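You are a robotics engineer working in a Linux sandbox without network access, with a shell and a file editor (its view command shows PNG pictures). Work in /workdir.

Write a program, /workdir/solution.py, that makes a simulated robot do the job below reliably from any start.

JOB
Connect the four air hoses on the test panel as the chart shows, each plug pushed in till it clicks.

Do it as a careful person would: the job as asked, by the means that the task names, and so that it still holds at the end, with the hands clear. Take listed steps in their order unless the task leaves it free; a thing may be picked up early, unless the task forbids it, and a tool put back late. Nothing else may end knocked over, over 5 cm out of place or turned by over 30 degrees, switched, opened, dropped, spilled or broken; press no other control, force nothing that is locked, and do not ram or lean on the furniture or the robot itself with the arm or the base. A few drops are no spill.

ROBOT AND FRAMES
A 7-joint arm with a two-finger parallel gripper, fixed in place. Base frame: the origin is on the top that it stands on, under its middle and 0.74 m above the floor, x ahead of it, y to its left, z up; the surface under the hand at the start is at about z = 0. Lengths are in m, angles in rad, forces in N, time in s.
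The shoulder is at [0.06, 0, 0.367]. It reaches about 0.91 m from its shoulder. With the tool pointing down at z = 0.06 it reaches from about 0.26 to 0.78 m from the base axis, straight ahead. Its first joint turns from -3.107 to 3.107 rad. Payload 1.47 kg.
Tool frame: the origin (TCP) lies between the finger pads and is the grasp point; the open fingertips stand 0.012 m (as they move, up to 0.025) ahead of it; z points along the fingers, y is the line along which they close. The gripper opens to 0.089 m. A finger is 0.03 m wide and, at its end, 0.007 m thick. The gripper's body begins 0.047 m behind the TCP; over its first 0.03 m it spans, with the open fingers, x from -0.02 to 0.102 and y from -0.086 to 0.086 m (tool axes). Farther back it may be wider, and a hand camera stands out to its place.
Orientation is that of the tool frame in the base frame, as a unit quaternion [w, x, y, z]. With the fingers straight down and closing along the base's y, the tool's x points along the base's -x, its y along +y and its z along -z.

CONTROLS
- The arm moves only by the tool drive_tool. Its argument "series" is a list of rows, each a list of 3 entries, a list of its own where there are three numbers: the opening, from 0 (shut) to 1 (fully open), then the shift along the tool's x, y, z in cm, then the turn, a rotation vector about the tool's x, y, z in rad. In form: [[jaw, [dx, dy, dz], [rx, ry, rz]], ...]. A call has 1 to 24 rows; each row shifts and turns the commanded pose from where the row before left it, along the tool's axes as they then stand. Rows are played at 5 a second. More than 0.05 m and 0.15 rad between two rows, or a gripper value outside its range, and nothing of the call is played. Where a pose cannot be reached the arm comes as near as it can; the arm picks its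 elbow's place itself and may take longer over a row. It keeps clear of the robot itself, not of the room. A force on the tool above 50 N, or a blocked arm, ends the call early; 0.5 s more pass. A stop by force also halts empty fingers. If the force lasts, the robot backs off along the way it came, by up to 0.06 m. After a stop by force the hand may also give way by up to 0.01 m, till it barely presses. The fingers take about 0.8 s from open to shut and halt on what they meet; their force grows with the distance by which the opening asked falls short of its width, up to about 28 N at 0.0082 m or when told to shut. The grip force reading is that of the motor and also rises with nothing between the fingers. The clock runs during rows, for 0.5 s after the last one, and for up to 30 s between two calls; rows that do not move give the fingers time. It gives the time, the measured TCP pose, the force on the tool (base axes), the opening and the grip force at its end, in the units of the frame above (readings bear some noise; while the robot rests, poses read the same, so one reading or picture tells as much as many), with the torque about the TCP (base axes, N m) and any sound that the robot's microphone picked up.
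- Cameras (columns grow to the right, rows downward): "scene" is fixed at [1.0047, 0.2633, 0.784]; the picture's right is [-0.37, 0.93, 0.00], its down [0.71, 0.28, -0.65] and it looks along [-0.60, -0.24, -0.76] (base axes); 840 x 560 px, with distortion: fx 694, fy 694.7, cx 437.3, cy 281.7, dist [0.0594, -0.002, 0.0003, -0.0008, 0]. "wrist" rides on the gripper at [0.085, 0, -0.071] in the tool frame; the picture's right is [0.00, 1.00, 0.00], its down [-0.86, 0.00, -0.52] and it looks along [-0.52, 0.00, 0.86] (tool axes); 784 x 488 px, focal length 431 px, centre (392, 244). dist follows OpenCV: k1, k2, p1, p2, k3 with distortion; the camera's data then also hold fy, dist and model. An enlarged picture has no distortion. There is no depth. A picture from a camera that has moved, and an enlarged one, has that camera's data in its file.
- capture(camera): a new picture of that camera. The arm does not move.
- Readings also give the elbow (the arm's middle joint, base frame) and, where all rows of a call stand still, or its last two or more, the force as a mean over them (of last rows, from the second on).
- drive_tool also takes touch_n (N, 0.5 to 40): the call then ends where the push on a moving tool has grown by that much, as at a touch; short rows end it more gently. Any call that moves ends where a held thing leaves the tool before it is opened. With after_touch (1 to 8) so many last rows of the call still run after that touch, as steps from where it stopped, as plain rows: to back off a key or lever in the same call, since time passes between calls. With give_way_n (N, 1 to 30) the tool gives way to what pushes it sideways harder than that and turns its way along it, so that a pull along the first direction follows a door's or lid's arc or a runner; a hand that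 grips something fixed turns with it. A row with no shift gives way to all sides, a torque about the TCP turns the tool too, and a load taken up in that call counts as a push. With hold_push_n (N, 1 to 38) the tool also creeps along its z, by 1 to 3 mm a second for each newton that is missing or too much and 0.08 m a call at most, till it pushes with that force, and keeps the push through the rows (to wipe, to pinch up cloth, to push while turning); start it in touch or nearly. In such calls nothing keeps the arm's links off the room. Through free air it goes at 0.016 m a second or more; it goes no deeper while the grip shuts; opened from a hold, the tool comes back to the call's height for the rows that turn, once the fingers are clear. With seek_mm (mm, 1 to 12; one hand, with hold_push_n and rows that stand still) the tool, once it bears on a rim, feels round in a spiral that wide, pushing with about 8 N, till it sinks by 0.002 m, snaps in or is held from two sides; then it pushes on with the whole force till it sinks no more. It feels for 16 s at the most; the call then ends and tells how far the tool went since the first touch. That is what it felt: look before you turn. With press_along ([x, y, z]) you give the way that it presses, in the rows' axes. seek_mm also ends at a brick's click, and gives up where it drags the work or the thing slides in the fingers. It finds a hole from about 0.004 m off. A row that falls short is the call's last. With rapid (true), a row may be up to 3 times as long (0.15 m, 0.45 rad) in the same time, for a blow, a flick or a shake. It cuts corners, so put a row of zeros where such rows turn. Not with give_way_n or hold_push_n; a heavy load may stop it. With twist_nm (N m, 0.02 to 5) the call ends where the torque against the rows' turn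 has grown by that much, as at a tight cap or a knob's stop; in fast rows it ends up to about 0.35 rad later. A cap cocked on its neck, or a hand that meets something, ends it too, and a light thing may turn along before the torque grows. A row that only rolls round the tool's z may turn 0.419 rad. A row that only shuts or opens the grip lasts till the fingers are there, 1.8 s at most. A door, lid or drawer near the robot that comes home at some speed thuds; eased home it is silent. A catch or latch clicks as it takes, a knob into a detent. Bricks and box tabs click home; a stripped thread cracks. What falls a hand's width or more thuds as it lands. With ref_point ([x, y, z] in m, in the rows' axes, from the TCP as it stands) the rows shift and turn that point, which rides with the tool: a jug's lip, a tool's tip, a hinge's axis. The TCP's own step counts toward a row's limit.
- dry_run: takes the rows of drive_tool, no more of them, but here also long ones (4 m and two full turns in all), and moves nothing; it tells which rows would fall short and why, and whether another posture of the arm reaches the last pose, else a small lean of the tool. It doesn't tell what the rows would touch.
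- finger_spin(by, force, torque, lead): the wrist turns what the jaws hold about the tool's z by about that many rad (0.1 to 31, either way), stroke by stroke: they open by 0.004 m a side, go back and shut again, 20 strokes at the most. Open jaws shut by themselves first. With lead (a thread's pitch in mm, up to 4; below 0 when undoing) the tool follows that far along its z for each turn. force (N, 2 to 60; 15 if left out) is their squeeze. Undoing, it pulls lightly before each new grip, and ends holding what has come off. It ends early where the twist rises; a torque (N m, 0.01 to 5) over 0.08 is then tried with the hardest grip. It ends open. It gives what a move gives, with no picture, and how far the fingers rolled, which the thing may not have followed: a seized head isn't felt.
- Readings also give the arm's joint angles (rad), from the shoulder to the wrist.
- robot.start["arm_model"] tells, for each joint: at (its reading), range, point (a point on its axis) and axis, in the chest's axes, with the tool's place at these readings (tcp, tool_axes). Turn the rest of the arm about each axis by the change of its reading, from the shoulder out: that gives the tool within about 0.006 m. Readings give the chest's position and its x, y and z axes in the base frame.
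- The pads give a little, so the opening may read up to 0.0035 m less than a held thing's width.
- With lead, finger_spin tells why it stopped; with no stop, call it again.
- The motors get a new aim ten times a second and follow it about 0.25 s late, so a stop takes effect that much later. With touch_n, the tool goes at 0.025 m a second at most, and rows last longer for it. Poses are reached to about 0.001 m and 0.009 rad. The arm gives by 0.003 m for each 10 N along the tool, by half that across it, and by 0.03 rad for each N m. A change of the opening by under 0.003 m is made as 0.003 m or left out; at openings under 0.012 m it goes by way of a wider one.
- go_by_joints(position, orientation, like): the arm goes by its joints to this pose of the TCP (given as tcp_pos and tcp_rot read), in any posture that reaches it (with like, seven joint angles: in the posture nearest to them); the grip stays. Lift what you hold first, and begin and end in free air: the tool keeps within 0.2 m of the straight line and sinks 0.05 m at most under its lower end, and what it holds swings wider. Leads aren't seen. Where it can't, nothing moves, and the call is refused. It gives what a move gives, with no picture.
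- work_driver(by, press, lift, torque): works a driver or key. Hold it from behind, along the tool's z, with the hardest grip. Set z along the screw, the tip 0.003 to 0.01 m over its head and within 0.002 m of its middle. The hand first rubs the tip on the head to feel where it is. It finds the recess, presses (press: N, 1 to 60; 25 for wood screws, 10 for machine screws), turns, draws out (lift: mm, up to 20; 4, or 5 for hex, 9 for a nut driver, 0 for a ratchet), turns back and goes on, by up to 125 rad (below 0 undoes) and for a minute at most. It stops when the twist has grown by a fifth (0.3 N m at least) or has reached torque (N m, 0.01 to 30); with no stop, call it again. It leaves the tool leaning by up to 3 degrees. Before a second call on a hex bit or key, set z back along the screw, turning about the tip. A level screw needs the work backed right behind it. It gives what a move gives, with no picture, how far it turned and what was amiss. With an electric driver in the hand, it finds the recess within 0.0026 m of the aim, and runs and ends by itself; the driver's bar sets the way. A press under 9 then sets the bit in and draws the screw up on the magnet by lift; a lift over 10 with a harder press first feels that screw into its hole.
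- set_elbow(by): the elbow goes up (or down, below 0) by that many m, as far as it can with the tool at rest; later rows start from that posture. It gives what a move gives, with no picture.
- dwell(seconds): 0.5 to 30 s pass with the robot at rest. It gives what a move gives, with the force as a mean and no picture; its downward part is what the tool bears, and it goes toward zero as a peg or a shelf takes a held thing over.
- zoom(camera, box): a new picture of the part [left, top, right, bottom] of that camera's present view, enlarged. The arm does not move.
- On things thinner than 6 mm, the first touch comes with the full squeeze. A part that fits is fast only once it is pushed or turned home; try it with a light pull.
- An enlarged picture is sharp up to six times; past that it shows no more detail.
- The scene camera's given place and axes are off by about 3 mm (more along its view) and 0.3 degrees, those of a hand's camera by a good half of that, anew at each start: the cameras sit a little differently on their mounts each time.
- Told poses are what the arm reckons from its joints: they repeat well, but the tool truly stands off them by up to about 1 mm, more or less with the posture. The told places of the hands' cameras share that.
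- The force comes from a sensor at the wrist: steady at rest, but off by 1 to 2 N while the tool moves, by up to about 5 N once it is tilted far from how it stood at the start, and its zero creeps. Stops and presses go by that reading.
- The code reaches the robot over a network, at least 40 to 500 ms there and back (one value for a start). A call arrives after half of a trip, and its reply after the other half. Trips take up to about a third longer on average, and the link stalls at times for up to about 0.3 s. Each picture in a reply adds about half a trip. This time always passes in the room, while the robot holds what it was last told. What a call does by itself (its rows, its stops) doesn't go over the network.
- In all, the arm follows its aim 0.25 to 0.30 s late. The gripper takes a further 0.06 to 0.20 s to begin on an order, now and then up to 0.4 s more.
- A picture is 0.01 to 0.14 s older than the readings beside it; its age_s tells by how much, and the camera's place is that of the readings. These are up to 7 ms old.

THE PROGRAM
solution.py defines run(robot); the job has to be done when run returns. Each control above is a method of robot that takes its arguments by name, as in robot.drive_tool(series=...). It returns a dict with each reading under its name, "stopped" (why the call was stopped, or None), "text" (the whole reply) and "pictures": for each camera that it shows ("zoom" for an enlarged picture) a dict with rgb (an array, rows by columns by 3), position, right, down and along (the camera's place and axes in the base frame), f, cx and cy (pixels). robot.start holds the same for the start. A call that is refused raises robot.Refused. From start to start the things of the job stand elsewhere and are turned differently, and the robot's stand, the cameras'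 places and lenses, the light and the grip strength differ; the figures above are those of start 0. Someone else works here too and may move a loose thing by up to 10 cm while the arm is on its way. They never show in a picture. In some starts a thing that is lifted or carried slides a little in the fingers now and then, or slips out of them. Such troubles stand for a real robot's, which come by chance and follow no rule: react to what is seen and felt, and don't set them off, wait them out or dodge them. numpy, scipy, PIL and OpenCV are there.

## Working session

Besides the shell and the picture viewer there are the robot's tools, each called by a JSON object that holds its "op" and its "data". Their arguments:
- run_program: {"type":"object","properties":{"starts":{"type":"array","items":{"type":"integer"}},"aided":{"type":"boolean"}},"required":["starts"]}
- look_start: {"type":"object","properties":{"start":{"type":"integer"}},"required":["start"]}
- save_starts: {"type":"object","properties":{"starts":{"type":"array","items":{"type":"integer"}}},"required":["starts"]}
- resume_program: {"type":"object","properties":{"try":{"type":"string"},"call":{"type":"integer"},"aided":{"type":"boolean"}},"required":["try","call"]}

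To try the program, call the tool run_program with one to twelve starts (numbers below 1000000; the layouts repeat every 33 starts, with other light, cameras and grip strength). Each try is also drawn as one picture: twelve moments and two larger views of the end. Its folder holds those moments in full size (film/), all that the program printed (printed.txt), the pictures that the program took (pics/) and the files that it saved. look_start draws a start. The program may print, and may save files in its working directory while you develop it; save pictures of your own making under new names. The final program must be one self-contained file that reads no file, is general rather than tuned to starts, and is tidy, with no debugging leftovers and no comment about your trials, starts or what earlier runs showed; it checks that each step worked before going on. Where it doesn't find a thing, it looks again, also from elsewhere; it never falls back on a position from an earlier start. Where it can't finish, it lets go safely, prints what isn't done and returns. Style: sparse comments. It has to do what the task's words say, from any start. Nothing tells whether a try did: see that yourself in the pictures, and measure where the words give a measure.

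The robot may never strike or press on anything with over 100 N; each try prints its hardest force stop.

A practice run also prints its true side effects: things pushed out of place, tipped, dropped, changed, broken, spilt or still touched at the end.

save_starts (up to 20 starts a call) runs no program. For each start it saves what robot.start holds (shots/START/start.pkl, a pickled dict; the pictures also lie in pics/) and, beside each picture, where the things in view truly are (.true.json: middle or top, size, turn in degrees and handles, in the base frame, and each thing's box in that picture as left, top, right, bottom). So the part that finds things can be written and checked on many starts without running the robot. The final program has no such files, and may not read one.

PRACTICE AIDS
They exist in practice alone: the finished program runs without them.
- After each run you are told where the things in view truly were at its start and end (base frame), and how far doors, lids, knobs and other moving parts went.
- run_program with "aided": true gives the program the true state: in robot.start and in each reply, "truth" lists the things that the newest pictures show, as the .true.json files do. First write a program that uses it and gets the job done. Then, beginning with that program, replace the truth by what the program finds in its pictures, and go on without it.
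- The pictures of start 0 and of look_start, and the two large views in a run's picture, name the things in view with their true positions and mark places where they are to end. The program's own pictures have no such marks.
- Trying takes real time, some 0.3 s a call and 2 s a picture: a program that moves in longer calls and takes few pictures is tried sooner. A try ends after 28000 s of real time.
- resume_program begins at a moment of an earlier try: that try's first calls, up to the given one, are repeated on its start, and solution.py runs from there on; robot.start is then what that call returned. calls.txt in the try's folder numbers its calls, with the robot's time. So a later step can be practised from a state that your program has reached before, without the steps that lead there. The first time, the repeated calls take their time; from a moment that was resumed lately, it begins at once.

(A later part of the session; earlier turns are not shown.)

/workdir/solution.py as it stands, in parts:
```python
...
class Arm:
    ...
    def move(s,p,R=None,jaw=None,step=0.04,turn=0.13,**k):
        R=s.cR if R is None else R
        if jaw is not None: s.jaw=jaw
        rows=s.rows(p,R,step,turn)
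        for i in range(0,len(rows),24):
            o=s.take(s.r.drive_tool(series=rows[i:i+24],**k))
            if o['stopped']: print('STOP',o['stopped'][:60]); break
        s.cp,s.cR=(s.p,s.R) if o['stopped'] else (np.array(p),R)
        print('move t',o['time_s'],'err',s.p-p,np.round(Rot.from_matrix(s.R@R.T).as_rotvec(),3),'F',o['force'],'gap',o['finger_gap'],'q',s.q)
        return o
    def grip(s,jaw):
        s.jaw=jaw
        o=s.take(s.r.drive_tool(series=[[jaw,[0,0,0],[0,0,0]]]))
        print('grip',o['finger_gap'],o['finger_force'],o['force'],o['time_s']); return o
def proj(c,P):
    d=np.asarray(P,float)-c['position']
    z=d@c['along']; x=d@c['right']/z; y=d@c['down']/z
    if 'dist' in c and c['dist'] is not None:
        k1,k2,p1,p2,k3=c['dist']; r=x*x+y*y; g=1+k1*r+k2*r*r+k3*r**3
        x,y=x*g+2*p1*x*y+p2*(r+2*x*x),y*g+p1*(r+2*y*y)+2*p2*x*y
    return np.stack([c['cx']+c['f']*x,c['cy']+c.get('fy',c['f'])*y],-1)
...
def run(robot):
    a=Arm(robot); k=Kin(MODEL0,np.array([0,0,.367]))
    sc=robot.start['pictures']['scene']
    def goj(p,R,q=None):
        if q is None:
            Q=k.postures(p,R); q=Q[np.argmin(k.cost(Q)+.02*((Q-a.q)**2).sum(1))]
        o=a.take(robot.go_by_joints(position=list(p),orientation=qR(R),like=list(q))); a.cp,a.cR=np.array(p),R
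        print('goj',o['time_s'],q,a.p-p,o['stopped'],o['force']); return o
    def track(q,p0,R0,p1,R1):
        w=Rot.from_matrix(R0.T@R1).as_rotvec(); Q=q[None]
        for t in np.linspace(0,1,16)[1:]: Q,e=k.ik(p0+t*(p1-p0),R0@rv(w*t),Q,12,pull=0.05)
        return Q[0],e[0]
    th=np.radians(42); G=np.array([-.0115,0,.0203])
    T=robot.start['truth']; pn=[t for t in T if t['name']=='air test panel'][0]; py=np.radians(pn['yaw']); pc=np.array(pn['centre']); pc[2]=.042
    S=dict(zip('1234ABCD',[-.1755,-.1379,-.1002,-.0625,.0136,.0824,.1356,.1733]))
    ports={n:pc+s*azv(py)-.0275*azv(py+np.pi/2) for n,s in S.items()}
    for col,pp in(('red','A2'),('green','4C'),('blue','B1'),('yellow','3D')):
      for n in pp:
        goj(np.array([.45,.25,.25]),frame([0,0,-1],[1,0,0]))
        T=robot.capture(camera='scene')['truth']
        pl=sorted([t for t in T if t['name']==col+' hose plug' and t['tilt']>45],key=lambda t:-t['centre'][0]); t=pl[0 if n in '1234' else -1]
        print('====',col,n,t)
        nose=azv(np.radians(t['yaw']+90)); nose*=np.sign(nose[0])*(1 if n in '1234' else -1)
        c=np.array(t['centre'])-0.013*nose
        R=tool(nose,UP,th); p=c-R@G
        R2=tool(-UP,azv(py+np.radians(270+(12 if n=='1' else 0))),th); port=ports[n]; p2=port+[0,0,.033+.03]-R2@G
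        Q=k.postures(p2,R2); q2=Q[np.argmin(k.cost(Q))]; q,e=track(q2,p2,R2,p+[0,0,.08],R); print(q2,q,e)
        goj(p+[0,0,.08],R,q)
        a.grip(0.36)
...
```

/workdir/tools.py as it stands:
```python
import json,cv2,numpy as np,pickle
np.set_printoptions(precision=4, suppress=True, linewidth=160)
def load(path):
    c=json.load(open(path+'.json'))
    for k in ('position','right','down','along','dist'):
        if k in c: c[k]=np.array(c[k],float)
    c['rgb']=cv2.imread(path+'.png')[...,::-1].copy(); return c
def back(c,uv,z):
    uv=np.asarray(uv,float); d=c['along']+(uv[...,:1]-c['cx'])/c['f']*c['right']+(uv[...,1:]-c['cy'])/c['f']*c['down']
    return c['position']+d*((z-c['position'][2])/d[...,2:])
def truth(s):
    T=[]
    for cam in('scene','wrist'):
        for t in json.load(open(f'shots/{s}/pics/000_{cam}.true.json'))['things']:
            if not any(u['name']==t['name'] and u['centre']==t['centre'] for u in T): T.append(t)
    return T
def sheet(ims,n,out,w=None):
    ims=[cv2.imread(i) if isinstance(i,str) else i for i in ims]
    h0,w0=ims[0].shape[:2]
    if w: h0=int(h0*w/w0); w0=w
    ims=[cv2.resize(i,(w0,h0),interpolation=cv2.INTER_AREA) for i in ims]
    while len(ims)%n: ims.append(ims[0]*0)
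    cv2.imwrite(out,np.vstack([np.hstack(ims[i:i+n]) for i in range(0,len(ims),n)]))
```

View /workdir/tmp/a.png

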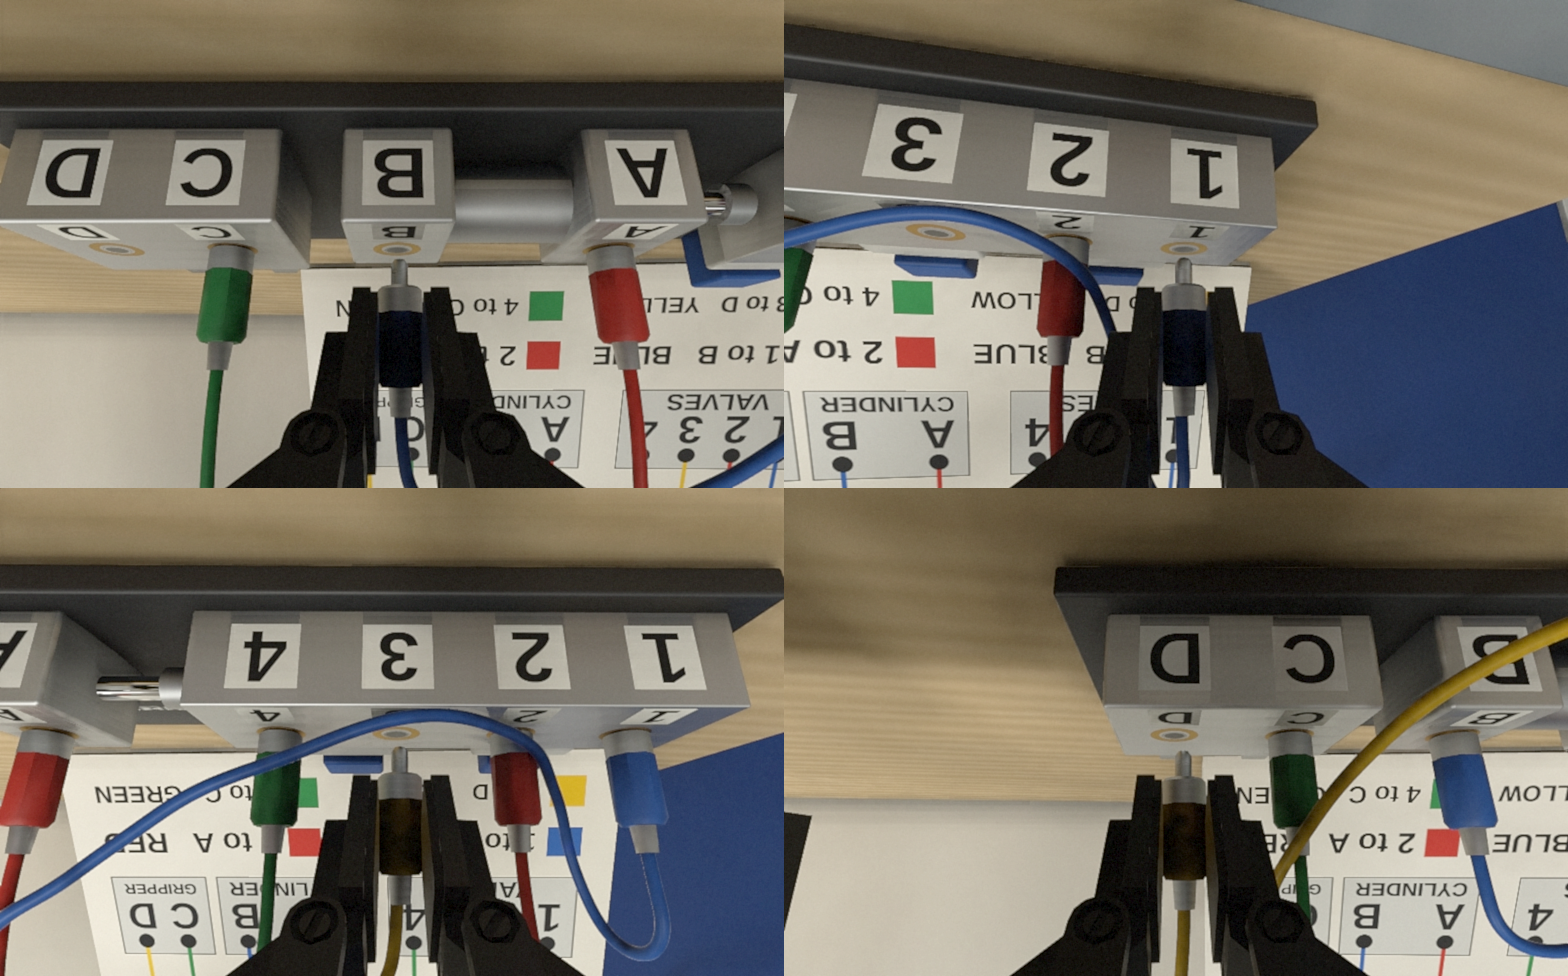

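```bash
cd /workdir; mkdir -p src; cat > src/p1.py <<'EOF'
"""Connects the four air hoses on the test panel as the chart shows."""
import cv2
import numpy as np
from scipy.optimize import least_squares
from scipy.spatial.transform import Rotation

UP = np.array([0.0, 0.0, 1.0])

# Panel: ports along its row (from port 1 towards D) and the height of their faces.
PORTS = dict(zip("1234ABCD", (-0.175, -0.137, -0.099, -0.061, 0.015, 0.084, 0.137, 0.175)))
PORT_Z = 0.042

# Plug, measured along its axis from the back of the coloured grip.
GRIP_LEN, COLLAR_END, TIP = 0.024, 0.032, 0.040
PLUG_R = 0.007

# Hand: the fingers lean by LEAN against the plug's axis, so that a plug taken lying flat
# can be stood upright. HOLD is the point of the tool that meets the axis at HOLD_AT.
LEAN = np.radians(42)
HOLD = np.array([-0.0113, 0.0, 0.0200])
HOLD_AT = 0.007
CAMERA = np.array([0.085, 0.0, -0.071])
FULL_GAP = 0.089
HAND_POINTS = np.array(
    [[x, y, 0.024] for x in (-0.015, 0.015) for y in (-0.05, 0.05)]
    + [[0.105, 0, -0.06], [0.09, 0, -0.11], [0, 0.09, -0.05], [0, -0.09, -0.05]]
    + [[x, y, z] for x in (-0.04, 0.04) for y in (-0.05, 0.05) for z in (-0.08, -0.16)])


class Trouble(Exception):
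    """A step did not work."""


def unit(v):
    v = np.asarray(v, float)
    return v / np.linalg.norm(v)


def heading(angle):
    return np.array([np.cos(angle), np.sin(angle), 0.0])


def turn(rotvec):
    return Rotation.from_rotvec(rotvec).as_matrix()


def rotvec(matrix):
    return Rotation.from_matrix(matrix).as_rotvec()


def frame(z, x):
    z = unit(z)
    x = unit(np.asarray(x, float) - z * (np.asarray(x, float) @ z))
    return np.column_stack([x, np.cross(z, x), z])


def hand_frame(nose, side, lean=LEAN):
    """Tool axes for a plug that points along nose, with the hand on the given side of it."""
    side = unit(side - nose * (side @ nose))
    return frame(np.cos(lean) * nose - np.sin(lean) * side, nose)


class Kinematics:
    """Forward and inverse kinematics for many joint vectors at once."""

    def __init__(self, model, chest):
        self.at = np.array(model["at"])
        self.low, self.high = np.array(model["range"]).T
        self.points = np.array(model["point"]) + chest
        self.axes = np.array([unit(a) for a in model["axis"]])
        self.tcp = np.array(model["tcp"]) + chest
        self.tool = Rotation.from_matrix(np.array(model["tool_axes"]).T).as_matrix()
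        self.cross = [np.cross(np.eye(3), a) for a in self.axes]

    def forward(self, q):
        n = len(q)
        rot, shift = np.tile(np.eye(3), (n, 1, 1)), np.zeros((n, 3))
        points, axes = np.empty((n, 7, 3)), np.empty((n, 7, 3))
        angle = (q - self.at)[:, :, None, None]
        sin, vers = np.sin(angle), 1 - np.cos(angle)
        for i, k in enumerate(self.cross):
            points[:, i] = rot @ self.points[i] + shift
            axes[:, i] = rot @ self.axes[i]
            rot = rot @ (np.eye(3) + sin[:, i] * k + vers[:, i] * (k @ k))
            shift = points[:, i] - rot @ self.points[i]
        return rot @ self.tcp + shift, rot @ self.tool, points, axes

    def room(self, q):
        return np.minimum(q - self.low, self.high - q)

    def solve(self, pos, rot, q, steps, pull=0.1, margin=0.1):
        """Damped least squares; the spare freedom keeps the elbow up and joints off their ends."""
        for step in range(steps):
            p, r, points, axes = self.forward(q)
            miss = np.hstack([pos - p, 0.3 * rotvec(rot @ r.transpose(0, 2, 1))])
            jac_t = np.concatenate([np.cross(axes, p[:, None] - points), 0.3 * axes], 2)
            jac = jac_t.transpose(0, 2, 1)
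            room = self.room(q) - margin
            weighted = np.clip(room / 0.2, 0.05, 1)[:, :, None] * jac_t
            inverse = weighted @ np.linalg.inv(jac @ weighted + 2e-5 * np.eye(6))
            dq = (inverse @ miss[:, :, None])[:, :, 0]
            if step < steps - 6:
                wish = 0.5 * np.sign(self.low + self.high - 2 * q) * np.clip(0.45 - room, 0, 1)
                wish[:, 2] -= pull * q[:, 2]
                dq += wish - (inverse @ (jac @ wish[:, :, None]))[:, :, 0]
            dq *= np.minimum(1, 0.4 / (1e-9 + np.abs(dq).max(1, keepdims=True)))
            q = np.clip(q + dq, self.low + margin, self.high - margin)
        return q, np.linalg.norm(miss, axis=1)

    def strain(self, q):
        return (q[:, 2] ** 2 + 8 * (np.clip(0.5 - self.room(q), 0, 1) ** 2).sum(1)
                + 0.1 * q[:, 4] ** 2 + 5 * np.clip(0.75 - q[:, 3], 0, 1) ** 2)

    def postures(self, pos, rot):
        """Joint vectors that reach the pose, the easiest first."""
        bearing = np.arctan2(pos[1], pos[0])
        wrists = ((0, 1), (-1.3, 0.8), (1.3, 0.8), (0, -0.6), (1.3, -0.6), (-1.3, -0.6))
        seeds = np.array([[bearing - 0.6 * swing, 0.7, swing, 1.7, q5, q6, q7]
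                          for swing in (-0.4, 0.4) for q5, q6 in wrists for q7 in (-2.3, 0, 2.3)])
        q, miss = self.solve(pos, rot, seeds, 45)
        q = q[(miss < 5e-4) & (np.abs(q[:, 2]) < 1.3) & (np.abs(q[:, 0]) < 1.8)]
        return q[np.argsort(self.strain(q))]

    def follow(self, q, start, end, steps=12):
        """Carries postures along the straight way between two poses; gives the worst strain too."""
        spin = rotvec(start[1].T @ end[1])
        worst = np.zeros(len(q))
        for t in np.linspace(0, 1, steps + 1)[1:]:
            new, miss = self.solve(start[0] + t * (end[0] - start[0]), start[1] @ turn(t * spin), q, 9, 0.05)
            jump = np.abs(new - q).max(1)
            worst = np.maximum(worst, self.strain(new) + 1e3 * (miss > 2e-3) + 3 * np.clip(jump - 0.5, 0, 9))
            q = new
        return q, worst

    def outline(self, q):
        """Points on the hand and under the forearm."""
        p, r, joints, _ = self.forward(q)
        hand = p[:, None] + HAND_POINTS @ r.transpose(0, 2, 1)
        arm = np.stack([joints[:, 3], (joints[:, 3] + joints[:, 4]) / 2, joints[:, 4], joints[:, 6]], 1)
        return np.concatenate([hand, arm - 0.06 * UP], 1)


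class Arm:
    """Moves the robot and keeps track of its commanded and measured pose."""

    def __init__(self, robot):
        self.robot = robot
        self.kin = Kinematics(robot.start["arm_model"], np.array(robot.start["chest position"]))
        self.jaw = float(np.clip(robot.start["finger_gap"] / FULL_GAP, 0, 1))
        self.heard = ""
        self.read(robot.start)
        self.aim = (self.pos, self.rot)

    def read(self, reply):
        w, x, y, z = reply["tcp_rot"]
        self.pos, self.rot = np.array(reply["tcp_pos"]), Rotation.from_quat([x, y, z, w]).as_matrix()
        self.joints = np.array(reply["joint angles"])
        self.force, self.gap = np.array(reply["force"]), reply["finger_gap"]
        self.heard += str(reply.get("heard", ""))
        if reply["stopped"]:
            self.aim = (self.pos, self.rot)
        return reply

    def line(self, pos, rot=None, step=0.035, **options):
        """Goes straight to a pose; tells whether it got there."""
        pos0, rot0 = self.aim
        rot = rot0 if rot is None else rot
        shift, spin = pos - pos0, rotvec(rot0.T @ rot)
        n = int(max(1, np.ceil(np.linalg.norm(shift) / step), np.ceil(np.linalg.norm(spin) / 0.11)))
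        rows = [[self.jaw, (100 * shift / n @ rot0 @ turn(spin * i / n)).tolist(), (spin / n).tolist()]
                for i in range(n)]
        self.aim = (pos, rot)
        for i in range(0, n, 24):
            if self.read(self.robot.drive_tool(series=rows[i:i + 24], **options))["stopped"]:
                return False
        if np.linalg.norm(self.pos - pos) > 0.006 or np.linalg.norm(rotvec(self.rot.T @ rot)) > 0.05:
            self.aim = (self.pos, self.rot)
            return False
        return True

    def shift(self, by, **options):
        return self.line(self.aim[0] + by, **options)

    def open_to(self, gap):
        self.jaw = float(np.clip(gap / FULL_GAP, 0, 1))
        self.read(self.robot.drive_tool(series=[[self.jaw, [0, 0, 0], [0, 0, 0]]]))

    def by_joints(self, pos, rot, joints):
        x, y, z, w = Rotation.from_matrix(rot).as_quat().tolist()
        try:
            reply = self.robot.go_by_joints(position=pos.tolist(), orientation=[w, x, y, z], like=joints.tolist())
        except self.robot.Refused:
            return False
        self.aim = (pos, rot)
        return not self.read(reply)["stopped"]

    def picture(self, camera="wrist"):
        return self.robot.capture(camera=camera)["pictures"][camera]

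    def enlarge(self, box, camera="wrist"):
        return self.robot.zoom(camera=camera, box=[int(round(b)) for b in box])["pictures"]["zoom"]
EOF
cat > src/aided.py <<'EOF'
import pickle
np.set_printoptions(precision=4, suppress=True, linewidth=200)
class Spy:
    def __init__(s,r):
        s.r=r; s.start=r.start; s.Refused=r.Refused; s.log=[]; s.tag=''; s.last=r.start; s.truth=r.start.get('truth')
    def __getattr__(s,n):
        f=getattr(s.r,n)
        def g(**k):
            o=f(**k)
            if 'tcp_pos' in o: s.last=o
            if o.get('pictures'):
                s.truth=o.get('truth')
                for c,p in o['pictures'].items():
                    d={a:b for a,b in p.items() if a!='rgb'}; d['png']=cv2.imencode('.png',p['rgb'][...,::-1])[1]
                    d.update(tag=s.tag,cam=c,truth=o.get('truth'),pos=s.last['tcp_pos'],rot=s.last['tcp_rot'],t=s.last['time_s'],gap=s.last['finger_gap']); s.log.append(d)
            if o['stopped'] and 'as was asked' not in o['stopped'] and 'sank' not in o['stopped']: print('   STOP',n,o['stopped'][:110])
            if 'heard' in o and o['heard']!='snap': print('   heard',o['heard'],s.tag)
            return o
        return g
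def project(c,P):
    d=np.asarray(P,float)-c['position']; z=d@c['along']
    return np.stack([c['cx']+c['f']*(d@c['right'])/z,c['cy']+c['f']*(d@c['down'])/z],-1)
def run(robot):
    r=Spy(robot)
    try: job(r)
    finally: pickle.dump(r.log,open('log.pkl','wb'))
def job(r):
    a=Arm(r); k=a.kin
    def goj(p,R,q=None):
        if q is None:
            Q=k.postures(p,R); q=Q[np.argmin(k.strain(Q)+.02*((Q-a.joints)**2).sum(1))]
        ok=a.by_joints(p,R,q)
        if not ok: print('goj failed',p,q)
    def line(p,R=None,**kw):
        ok=a.line(p,R,**kw)
        if not ok and not kw: print('   line short',r.tag,a.pos-p,a.joints)
        return ok
    def zoomat(P,w,h=None):
        c=dict(position=a.pos+a.rot@CAMERA,right=a.rot[:,1],down=a.rot@[-.855,0,-.5187],along=a.rot@[-.5187,0,.855],f=431.3,cx=392,cy=244)
        u,v=project(c,P); h=h or w*488/784
        u=min(max(u,w/2),784-w/2); v=min(max(v,h/2),488-h/2)
        return a.enlarge([u-w/2,v-h/2,u+w/2,v+h/2])
    line(a.pos+(0.42-a.pos[2])*UP)
    OV=frame(-UP,[0,1,0])
    goj(np.array([.53,.28,.43]),OV); r.tag='first'; a.picture()
    pn=[t for t in r.truth if t['name']=='air test panel'][0]; py=np.radians(pn['yaw']); U=heading(py); V=heading(py-np.pi/2)
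    pc=np.array(pn['centre'])+.027*V; pc[2]=PORT_Z
    ports={n:pc+s*U for n,s in PORTS.items()}
    OV=frame(-UP,V)
    goj(pc+.09*V+(0.3-.042)*UP,OV); r.tag='panel'; a.picture()
    zoomat(pc-.1*U,340); zoomat(pc+.1*U,340)
    RC=OV@turn([0,-.25,0]); line(pc+.03*V+(0.33-.042)*UP,RC); r.tag='chart'; a.picture()
    def inhand(col):
        t=[t for t in r.truth if t['name']==col+' hose plug']
        t=[t for t in t if np.linalg.norm(t['centre']-a.pos)<.06]
        return (a.rot.T@(t[0]['centre']-a.pos),t[0]['tilt'],t[0]['yaw']) if t else None
    todo=[('red','2'),('red','A'),('green','4'),('green','C'),('blue','B'),('yellow','3'),('blue','1'),('yellow','D')]
    first=True
    for col,n in todo:
      for attempt in range(3):
        goj(pc+.24*V+(0.43-.042)*UP,OV); a.open_to(1); r.tag='over '+col+n; a.picture()
        T=r.truth
        pn=[t for t in T if t['name']=='air test panel'][0]
        if first:
            first=False
            pl=sorted([t for t in T if t['name']=='green hose plug'],key=lambda t:-t['centre'][0])
            if np.linalg.norm(pl[0]['centre']-ports['C'])>np.linalg.norm(pl[-1]['centre']-ports['4']): todo[2],todo[3]=todo[3],todo[2]
        def find(T):
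            pl=sorted([t for t in T if t['name']==col+' hose plug' and t['tilt']>30],key=lambda t:-t['centre'][0])
            if not pl: return None,None,None
            t=pl[0 if n in '1234' else -1]
            nose=heading(np.radians(t['yaw']+90)); nose*=np.sign(nose@(t['centre']-pc))
            return t,nose,np.array(t['centre'])+(HOLD_AT-.02)*nose
        t,nose,c=find(T)
        if t is None: print('not found',col,n); break
        print('====',col,n,t['centre'],t['yaw'],t['tilt'],'uv',np.round([(t['centre']-pc)@U,(t['centre']-pc)@V],3),'panel',pn['centre'],pn['yaw'],'t',r.last['time_s'])
        R=hand_frame(nose,UP); p=c-R@HOLD; port=ports[n]
        best=None
        for az in (0,10,20,30,-10):
            side=turn(np.radians(az)*UP)@V; R2=hand_frame(-UP,side); p2=port+(TIP-HOLD_AT)*UP-R2@HOLD
            Q=k.postures(p2,R2)[:10]
            if not len(Q): continue
            Q1,w=k.follow(Q,(p2+.06*UP,R2),(p+.09*UP,R)); Q0,w0=k.follow(Q1,(p+.09*UP,R),(p,R),2)
            cost=np.maximum(w,w0)+k.strain(Q)+(az/25)**2; i=np.argmin(cost)
            if best is None or cost[i]<best[0]: best=(cost[i],az,side,R2,Q1[i],Q[i])
        cost,az,side,R2,q1,q2=best; print('   plan',round(cost,2),az,q1,q2)
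        lat=R[:,1]*np.sign(R[:,1]@V)
        top=p+.2*UP+.06*lat
        goj(top,R,k.follow(q1[None],(p+.09*UP,R),(top,R),3)[0][0])
        r.tag='look '+col+n
        line(p+.11*UP+.06*lat); a.picture(); zoomat(c+.01*nose,200)
        line(p+.11*UP); zoomat(c+.01*nose,200)
        t2,nose2,c2=find(r.truth)
        if t2 is None or np.linalg.norm(c2-c)>.004: print('   MOVED',t2); a.shift(.1*UP); continue
        a.open_to(.028)
        line(p+.012*UP); line(p-.012*UP,touch_n=3); dz=a.pos[2]-p[2]
        a.shift(.001*UP); a.open_to(0); g=R.T@(c-a.pos); print('   touch',round(dz,4),'g',g,'gap',a.gap,r.last['finger_force'])
        if not .011<a.gap<.017: a.open_to(.03); a.shift(.2*UP); continue
        r.tag='held0 '+col+n; a.enlarge([332,236,452,436]); print('   held0',inhand(col))
        line(a.aim[0]+.09*UP)
        r.tag='carry'
        p2=port+(TIP-HOLD_AT)*UP-R2@g
        line(p2+.06*UP+.06*side,R2); line(p2+.05*UP,R2)
        r.tag='above '+col+n; a.picture(); a.enlarge([332,236,452,436]); h=inhand(col); print('   held1',h,a.gap)
        if a.gap<.008 or h is None: print('   LOST'); a.open_to(.03); a.shift(.1*side+.15*UP); continue
        line(p2+.006*UP); r.tag='low '+col+n; a.enlarge([312,200,472,300]); print('   held2',inhand(col))
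        line(p2-.012*UP,touch_n=4); d0=p2[2]-a.pos[2]
        a.heard=''
        o=a.read(r.drive_tool(series=[[0,[0,0,0],[0,0,0]]]*5,hold_push_n=26,seek_mm=6,press_along=list(R2.T@-UP))); a.aim=(a.pos,a.rot)
        print('   depth',round(d0,4),round(p2[2]-a.pos[2],4),'off',R2[:,1]@(a.pos-p2),side@(a.pos-p2),o.get('the tool went since the first touch'),repr(a.heard),'' if a.heard else 'FAIL '+str(o['stopped']))
        a.open_to(.024); line(a.pos-.12*R2[:,2],R2); r.tag='after '+col+n; a.picture(); line(a.aim[0]+.05*side+.08*UP)
        break
    goj(pc+.24*V+(0.43-.042)*UP,OV); r.tag='end'; a.picture()
    print([(t['name'][0],t['centre'][2],t['tilt']) for t in r.truth if 'plug' in t['name']])
EOF
cat src/p1.py src/aided.py > solution.py
```

```text
(no output)
```

{"op": "run_program", "data": {"starts": [1,4,6], "aided": true}}

```text
start 1: the program crashed; ended at 5 s after 3 calls; force stops 0; side effects: none; picture: runs/006_start1/film.png
truly, at the start (base frame, m): blue air hose middle [0.409, 0.227, 0.012]; blue hose plug middle [0.636, 0.225, 0.016], turned -90.0 degrees; blue hose plug middle [0.181, 0.229, 0.016], turned -90.0 degrees; red air hose middle [0.408, 0.145, 0.012]; red hose plug middle [0.636, 0.143, 0.016], turned -90.0 degrees; red hose plug middle [0.18, 0.147, 0.016], turned -90.0 degrees; yellow air hose middle [0.409, 0.268, 0.012]; yellow hose plug middle [0.637, 0.266, 0.016], turned -90.0 degrees; yellow hose plug middle [0.181, 0.27, 0.016], turned -90.0 degrees; green air hose middle [0.408, 0.186, 0.012]; green hose plug middle [0.636, 0.184, 0.016], turned -90.0 degrees; green hose plug middle [0.18, 0.188, 0.016], turned -90.0 degrees; air test panel middle [0.53, 0.011, 0.021], turned 179.0 degrees; hose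 board middle [0.408, 0.212, 0.005], turned 180.0 degrees; hose chart middle [0.48, -0.211, 0.133], turned 179.0 degrees
truly, at the end (base frame, m): blue air hose middle [0.409, 0.227, 0.012]; blue hose plug middle [0.636, 0.225, 0.016], turned -90.0 degrees; blue hose plug middle [0.181, 0.229, 0.016], turned -90.0 degrees; red air hose middle [0.408, 0.145, 0.012]; red hose plug middle [0.636, 0.143, 0.016], turned -90.0 degrees; red hose plug middle [0.18, 0.147, 0.016], turned -90.0 degrees; yellow air hose middle [0.409, 0.268, 0.012]; yellow hose plug middle [0.637, 0.266, 0.016], turned -90.0 degrees; yellow hose plug middle [0.181, 0.27, 0.016], turned -90.0 degrees; green air hose middle [0.408, 0.186, 0.012]; green hose plug middle [0.636, 0.184, 0.016], turned -90.0 degrees; green hose plug middle [0.18, 0.188, 0.016], turned -90.0 degrees; hose board middle [0.408, 0.212, 0.005], turned 180.0 degrees
Traceback (most recent call last):
  File "solution.py", line 226, in run
    try: job(r)
         ~~~^^^
  File "solution.py", line 247, in job
    pn=[t for t in r.truth if t['name']=='air test panel'][0]; py=np.radians(pn['yaw']); U=heading(py); V=heading(py-np.pi/2)
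       ~~~~~~~~~~~~~~~~~~~~~~~~~~~~~~~~~~~~~~~~~~~~~~~~~~~^^^
IndexError: list index out of range

start 4: the program crashed; ended at 6 s after 3 calls; force stops 0; side effects: none; picture: runs/006_start4/film.png
truly, at the start (base frame, m): blue air hose middle [0.542, 0.083, 0.012]; blue hose plug middle [0.769, 0.078, 0.016], turned -91.0 degrees; blue hose plug middle [0.314, 0.088, 0.016], turned -91.0 degrees; red air hose middle [0.54, 0.002, 0.012]; red hose plug middle [0.767, -0.004, 0.016], turned -91.0 degrees; red hose plug middle [0.312, 0.006, 0.016], turned -91.0 degrees; yellow air hose middle [0.542, 0.124, 0.012]; yellow hose plug middle [0.77, 0.119, 0.016], turned -91.0 degrees; yellow hose plug middle [0.315, 0.129, 0.016], turned -91.0 degrees; green air hose middle [0.541, 0.042, 0.012]; green hose plug middle [0.768, 0.037, 0.016], turned -91.0 degrees; green hose plug middle [0.313, 0.047, 0.016], turned -91.0 degrees; air test panel middle [0.641, -0.114, 0.021], turned 177.0 degrees; hose board middle [0.541, 0.068, 0.005], turned 179.0 degrees; hose chart middle [0.621, -0.359, 0.133], turned 167.0 degrees
truly, at the end (base frame, m): blue air hose middle [0.542, 0.083, 0.012]; blue hose plug middle [0.769, 0.078, 0.016], turned -91.0 degrees; blue hose plug middle [0.314, 0.088, 0.016], turned -91.0 degrees; red air hose middle [0.54, 0.002, 0.012]; red hose plug middle [0.767, -0.004, 0.016], turned -91.0 degrees; red hose plug middle [0.312, 0.006, 0.016], turned -91.0 degrees; yellow air hose middle [0.542, 0.124, 0.012]; yellow hose plug middle [0.77, 0.119, 0.016], turned -91.0 degrees; yellow hose plug middle [0.315, 0.129, 0.016], turned -91.0 degrees; green air hose middle [0.541, 0.042, 0.012]; green hose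 plug middle [0.768, 0.037, 0.016], turned -91.0 degrees; green hose plug middle [0.313, 0.047, 0.016], turned -91.0 degrees
Traceback (most recent call last):
  File "solution.py", line 226, in run
    try: job(r)
         ~~~^^^
  File "solution.py", line 247, in job
    pn=[t for t in r.truth if t['name']=='air test panel'][0]; py=np.radians(pn['yaw']); U=heading(py); V=heading(py-np.pi/2)
       ~~~~~~~~~~~~~~~~~~~~~~~~~~~~~~~~~~~~~~~~~~~~~~~~~~~^^^
IndexError: list index out of range

start 6: the program crashed; ended at 4 s after 3 calls; force stops 0; side effects: none; picture: runs/006_start6/film.png
truly, at the start (base frame, m): blue air hose middle [0.64, 0.187, 0.012]; blue hose plug middle [0.867, 0.187, 0.016], turned -90.0 degrees; blue hose plug middle [0.412, 0.188, 0.016], turned -90.0 degrees; red air hose middle [0.639, 0.106, 0.012]; red hose plug middle [0.867, 0.105, 0.016], turned -90.0 degrees; red hose plug middle [0.412, 0.106, 0.016], turned -90.0 degrees; yellow air hose middle [0.64, 0.228, 0.012]; yellow hose plug middle [0.867, 0.228, 0.016], turned -90.0 degrees; yellow hose plug middle [0.412, 0.229, 0.016], turned -90.0 degrees; green air hose middle [0.639, 0.146, 0.012]; green hose plug middle [0.867, 0.146, 0.016], turned -90.0 degrees; green hose plug middle [0.412, 0.147, 0.016], turned -90.0 degrees; hose board middle [0.64, 0.172, 0.005], turned 180.0 degrees; air test panel middle [0.587, -0.025, 0.021], turned 177.0 degrees
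truly, at the end (base frame, m): blue air hose middle [0.64, 0.187, 0.012]; blue hose plug middle [0.867, 0.187, 0.016], turned -90.0 degrees; blue hose plug middle [0.412, 0.188, 0.016], turned -90.0 degrees; red air hose middle [0.639, 0.106, 0.012]; red hose plug middle [0.867, 0.105, 0.016], turned -90.0 degrees; red hose plug middle [0.412, 0.106, 0.016], turned -90.0 degrees; yellow air hose middle [0.64, 0.228, 0.012]; yellow hose plug middle [0.867, 0.228, 0.016], turned -90.0 degrees; yellow hose plug middle [0.412, 0.229, 0.016], turned -90.0 degrees; green air hose middle [0.639, 0.146, 0.012]; green hose plug middle [0.867, 0.146, 0.016], turned -90.0 degrees; green hose plug middle [0.412, 0.147, 0.016], turned -90.0 degrees
Traceback (most recent call last):
  File "solution.py", line 226, in run
    try: job(r)
         ~~~^^^
  File "solution.py", line 247, in job
    pn=[t for t in r.truth if t['name']=='air test panel'][0]; py=np.radians(pn['yaw']); U=heading(py); V=heading(py-np.pi/2)
       ~~~~~~~~~~~~~~~~~~~~~~~~~~~~~~~~~~~~~~~~~~~~~~~~~~~^^^
IndexError: list index out of range
```

```bash
cd /workdir; ls runs/006_start1 runs/006_start1/pics; cat runs/006_start1/pics/00[1-9]*_wrist.json; python3 -c "
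from tools import *; import glob
f=[sorted(glob.glob(f'runs/006_start{s}/pics/*_wrist.png'))[-1] for s in (1,4)]
sheet(f,2,'tmp/a.png')"
```

```text
runs/006_start1:
calls.txt
film
film.png
log.pkl
pics
printed.txt
solution.py

runs/006_start1/pics:
000_scene.json
000_scene.png
000_wrist.json
000_wrist.png
003_wrist.json
003_wrist.png
{"position": [0.5297, 0.3652, 0.501], "right": [1.0, 0.0038, 0.0051], "down": [0.0006, -0.8535, 0.5211], "along": [0.0063, -0.521, -0.8535], "f": 431.3, "cx": 392.0, "cy": 244.0, "age_s": 0.024}
```

View /workdir/tmp/a.png

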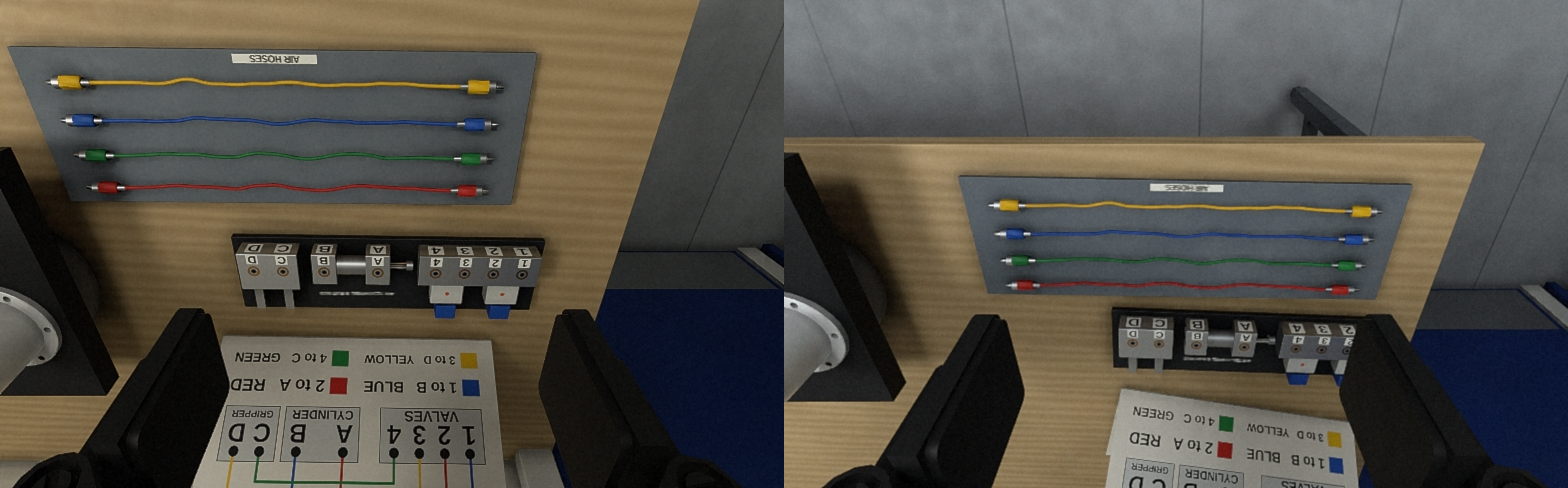

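```bash
cd /workdir; python3 - <<'EOF'
import pickle
for s in (1,4,6):
    L=pickle.load(open(f'runs/006_start{s}/log.pkl','rb'))
    print([t['name'] for t in L[0]['truth']])
s=open('src/aided.py').read()
s=s.replace("pn=[t for t in r.truth if t['name']=='air test panel'][0]; py=","""pn=[t for t in r.truth+r.start['truth'] if t['name']=='air test panel']
    if not pn:
        goj(np.array([.53,.05,.4]),OV); a.picture(); pn=[t for t in r.truth if t['name']=='air test panel']
    pn=pn[0]; py=""")
s=s.replace("pn=[t for t in T if t['name']=='air test panel'][0]\n","pn=([t for t in T if t['name']=='air test panel']+[pn])[0]\n")
open('src/aided.py','w').write(s)
EOF
cat src/p1.py src/aided.py > solution.py
```

```text
['blue air hose', 'blue hose plug', 'blue hose plug', 'red air hose', 'red hose plug', 'red hose plug', 'yellow air hose', 'yellow hose plug', 'yellow hose plug', 'green air hose', 'green hose plug', 'green hose plug', 'hose board']
['blue air hose', 'blue hose plug', 'blue hose plug', 'red air hose', 'red hose plug', 'red hose plug', 'yellow air hose', 'yellow hose plug', 'yellow hose plug', 'green air hose', 'green hose plug', 'green hose plug']
['blue air hose', 'blue hose plug', 'blue hose plug', 'red air hose', 'red hose plug', 'red hose plug', 'yellow air hose', 'yellow hose plug', 'yellow hose plug', 'green air hose', 'green hose plug', 'green hose plug']
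```

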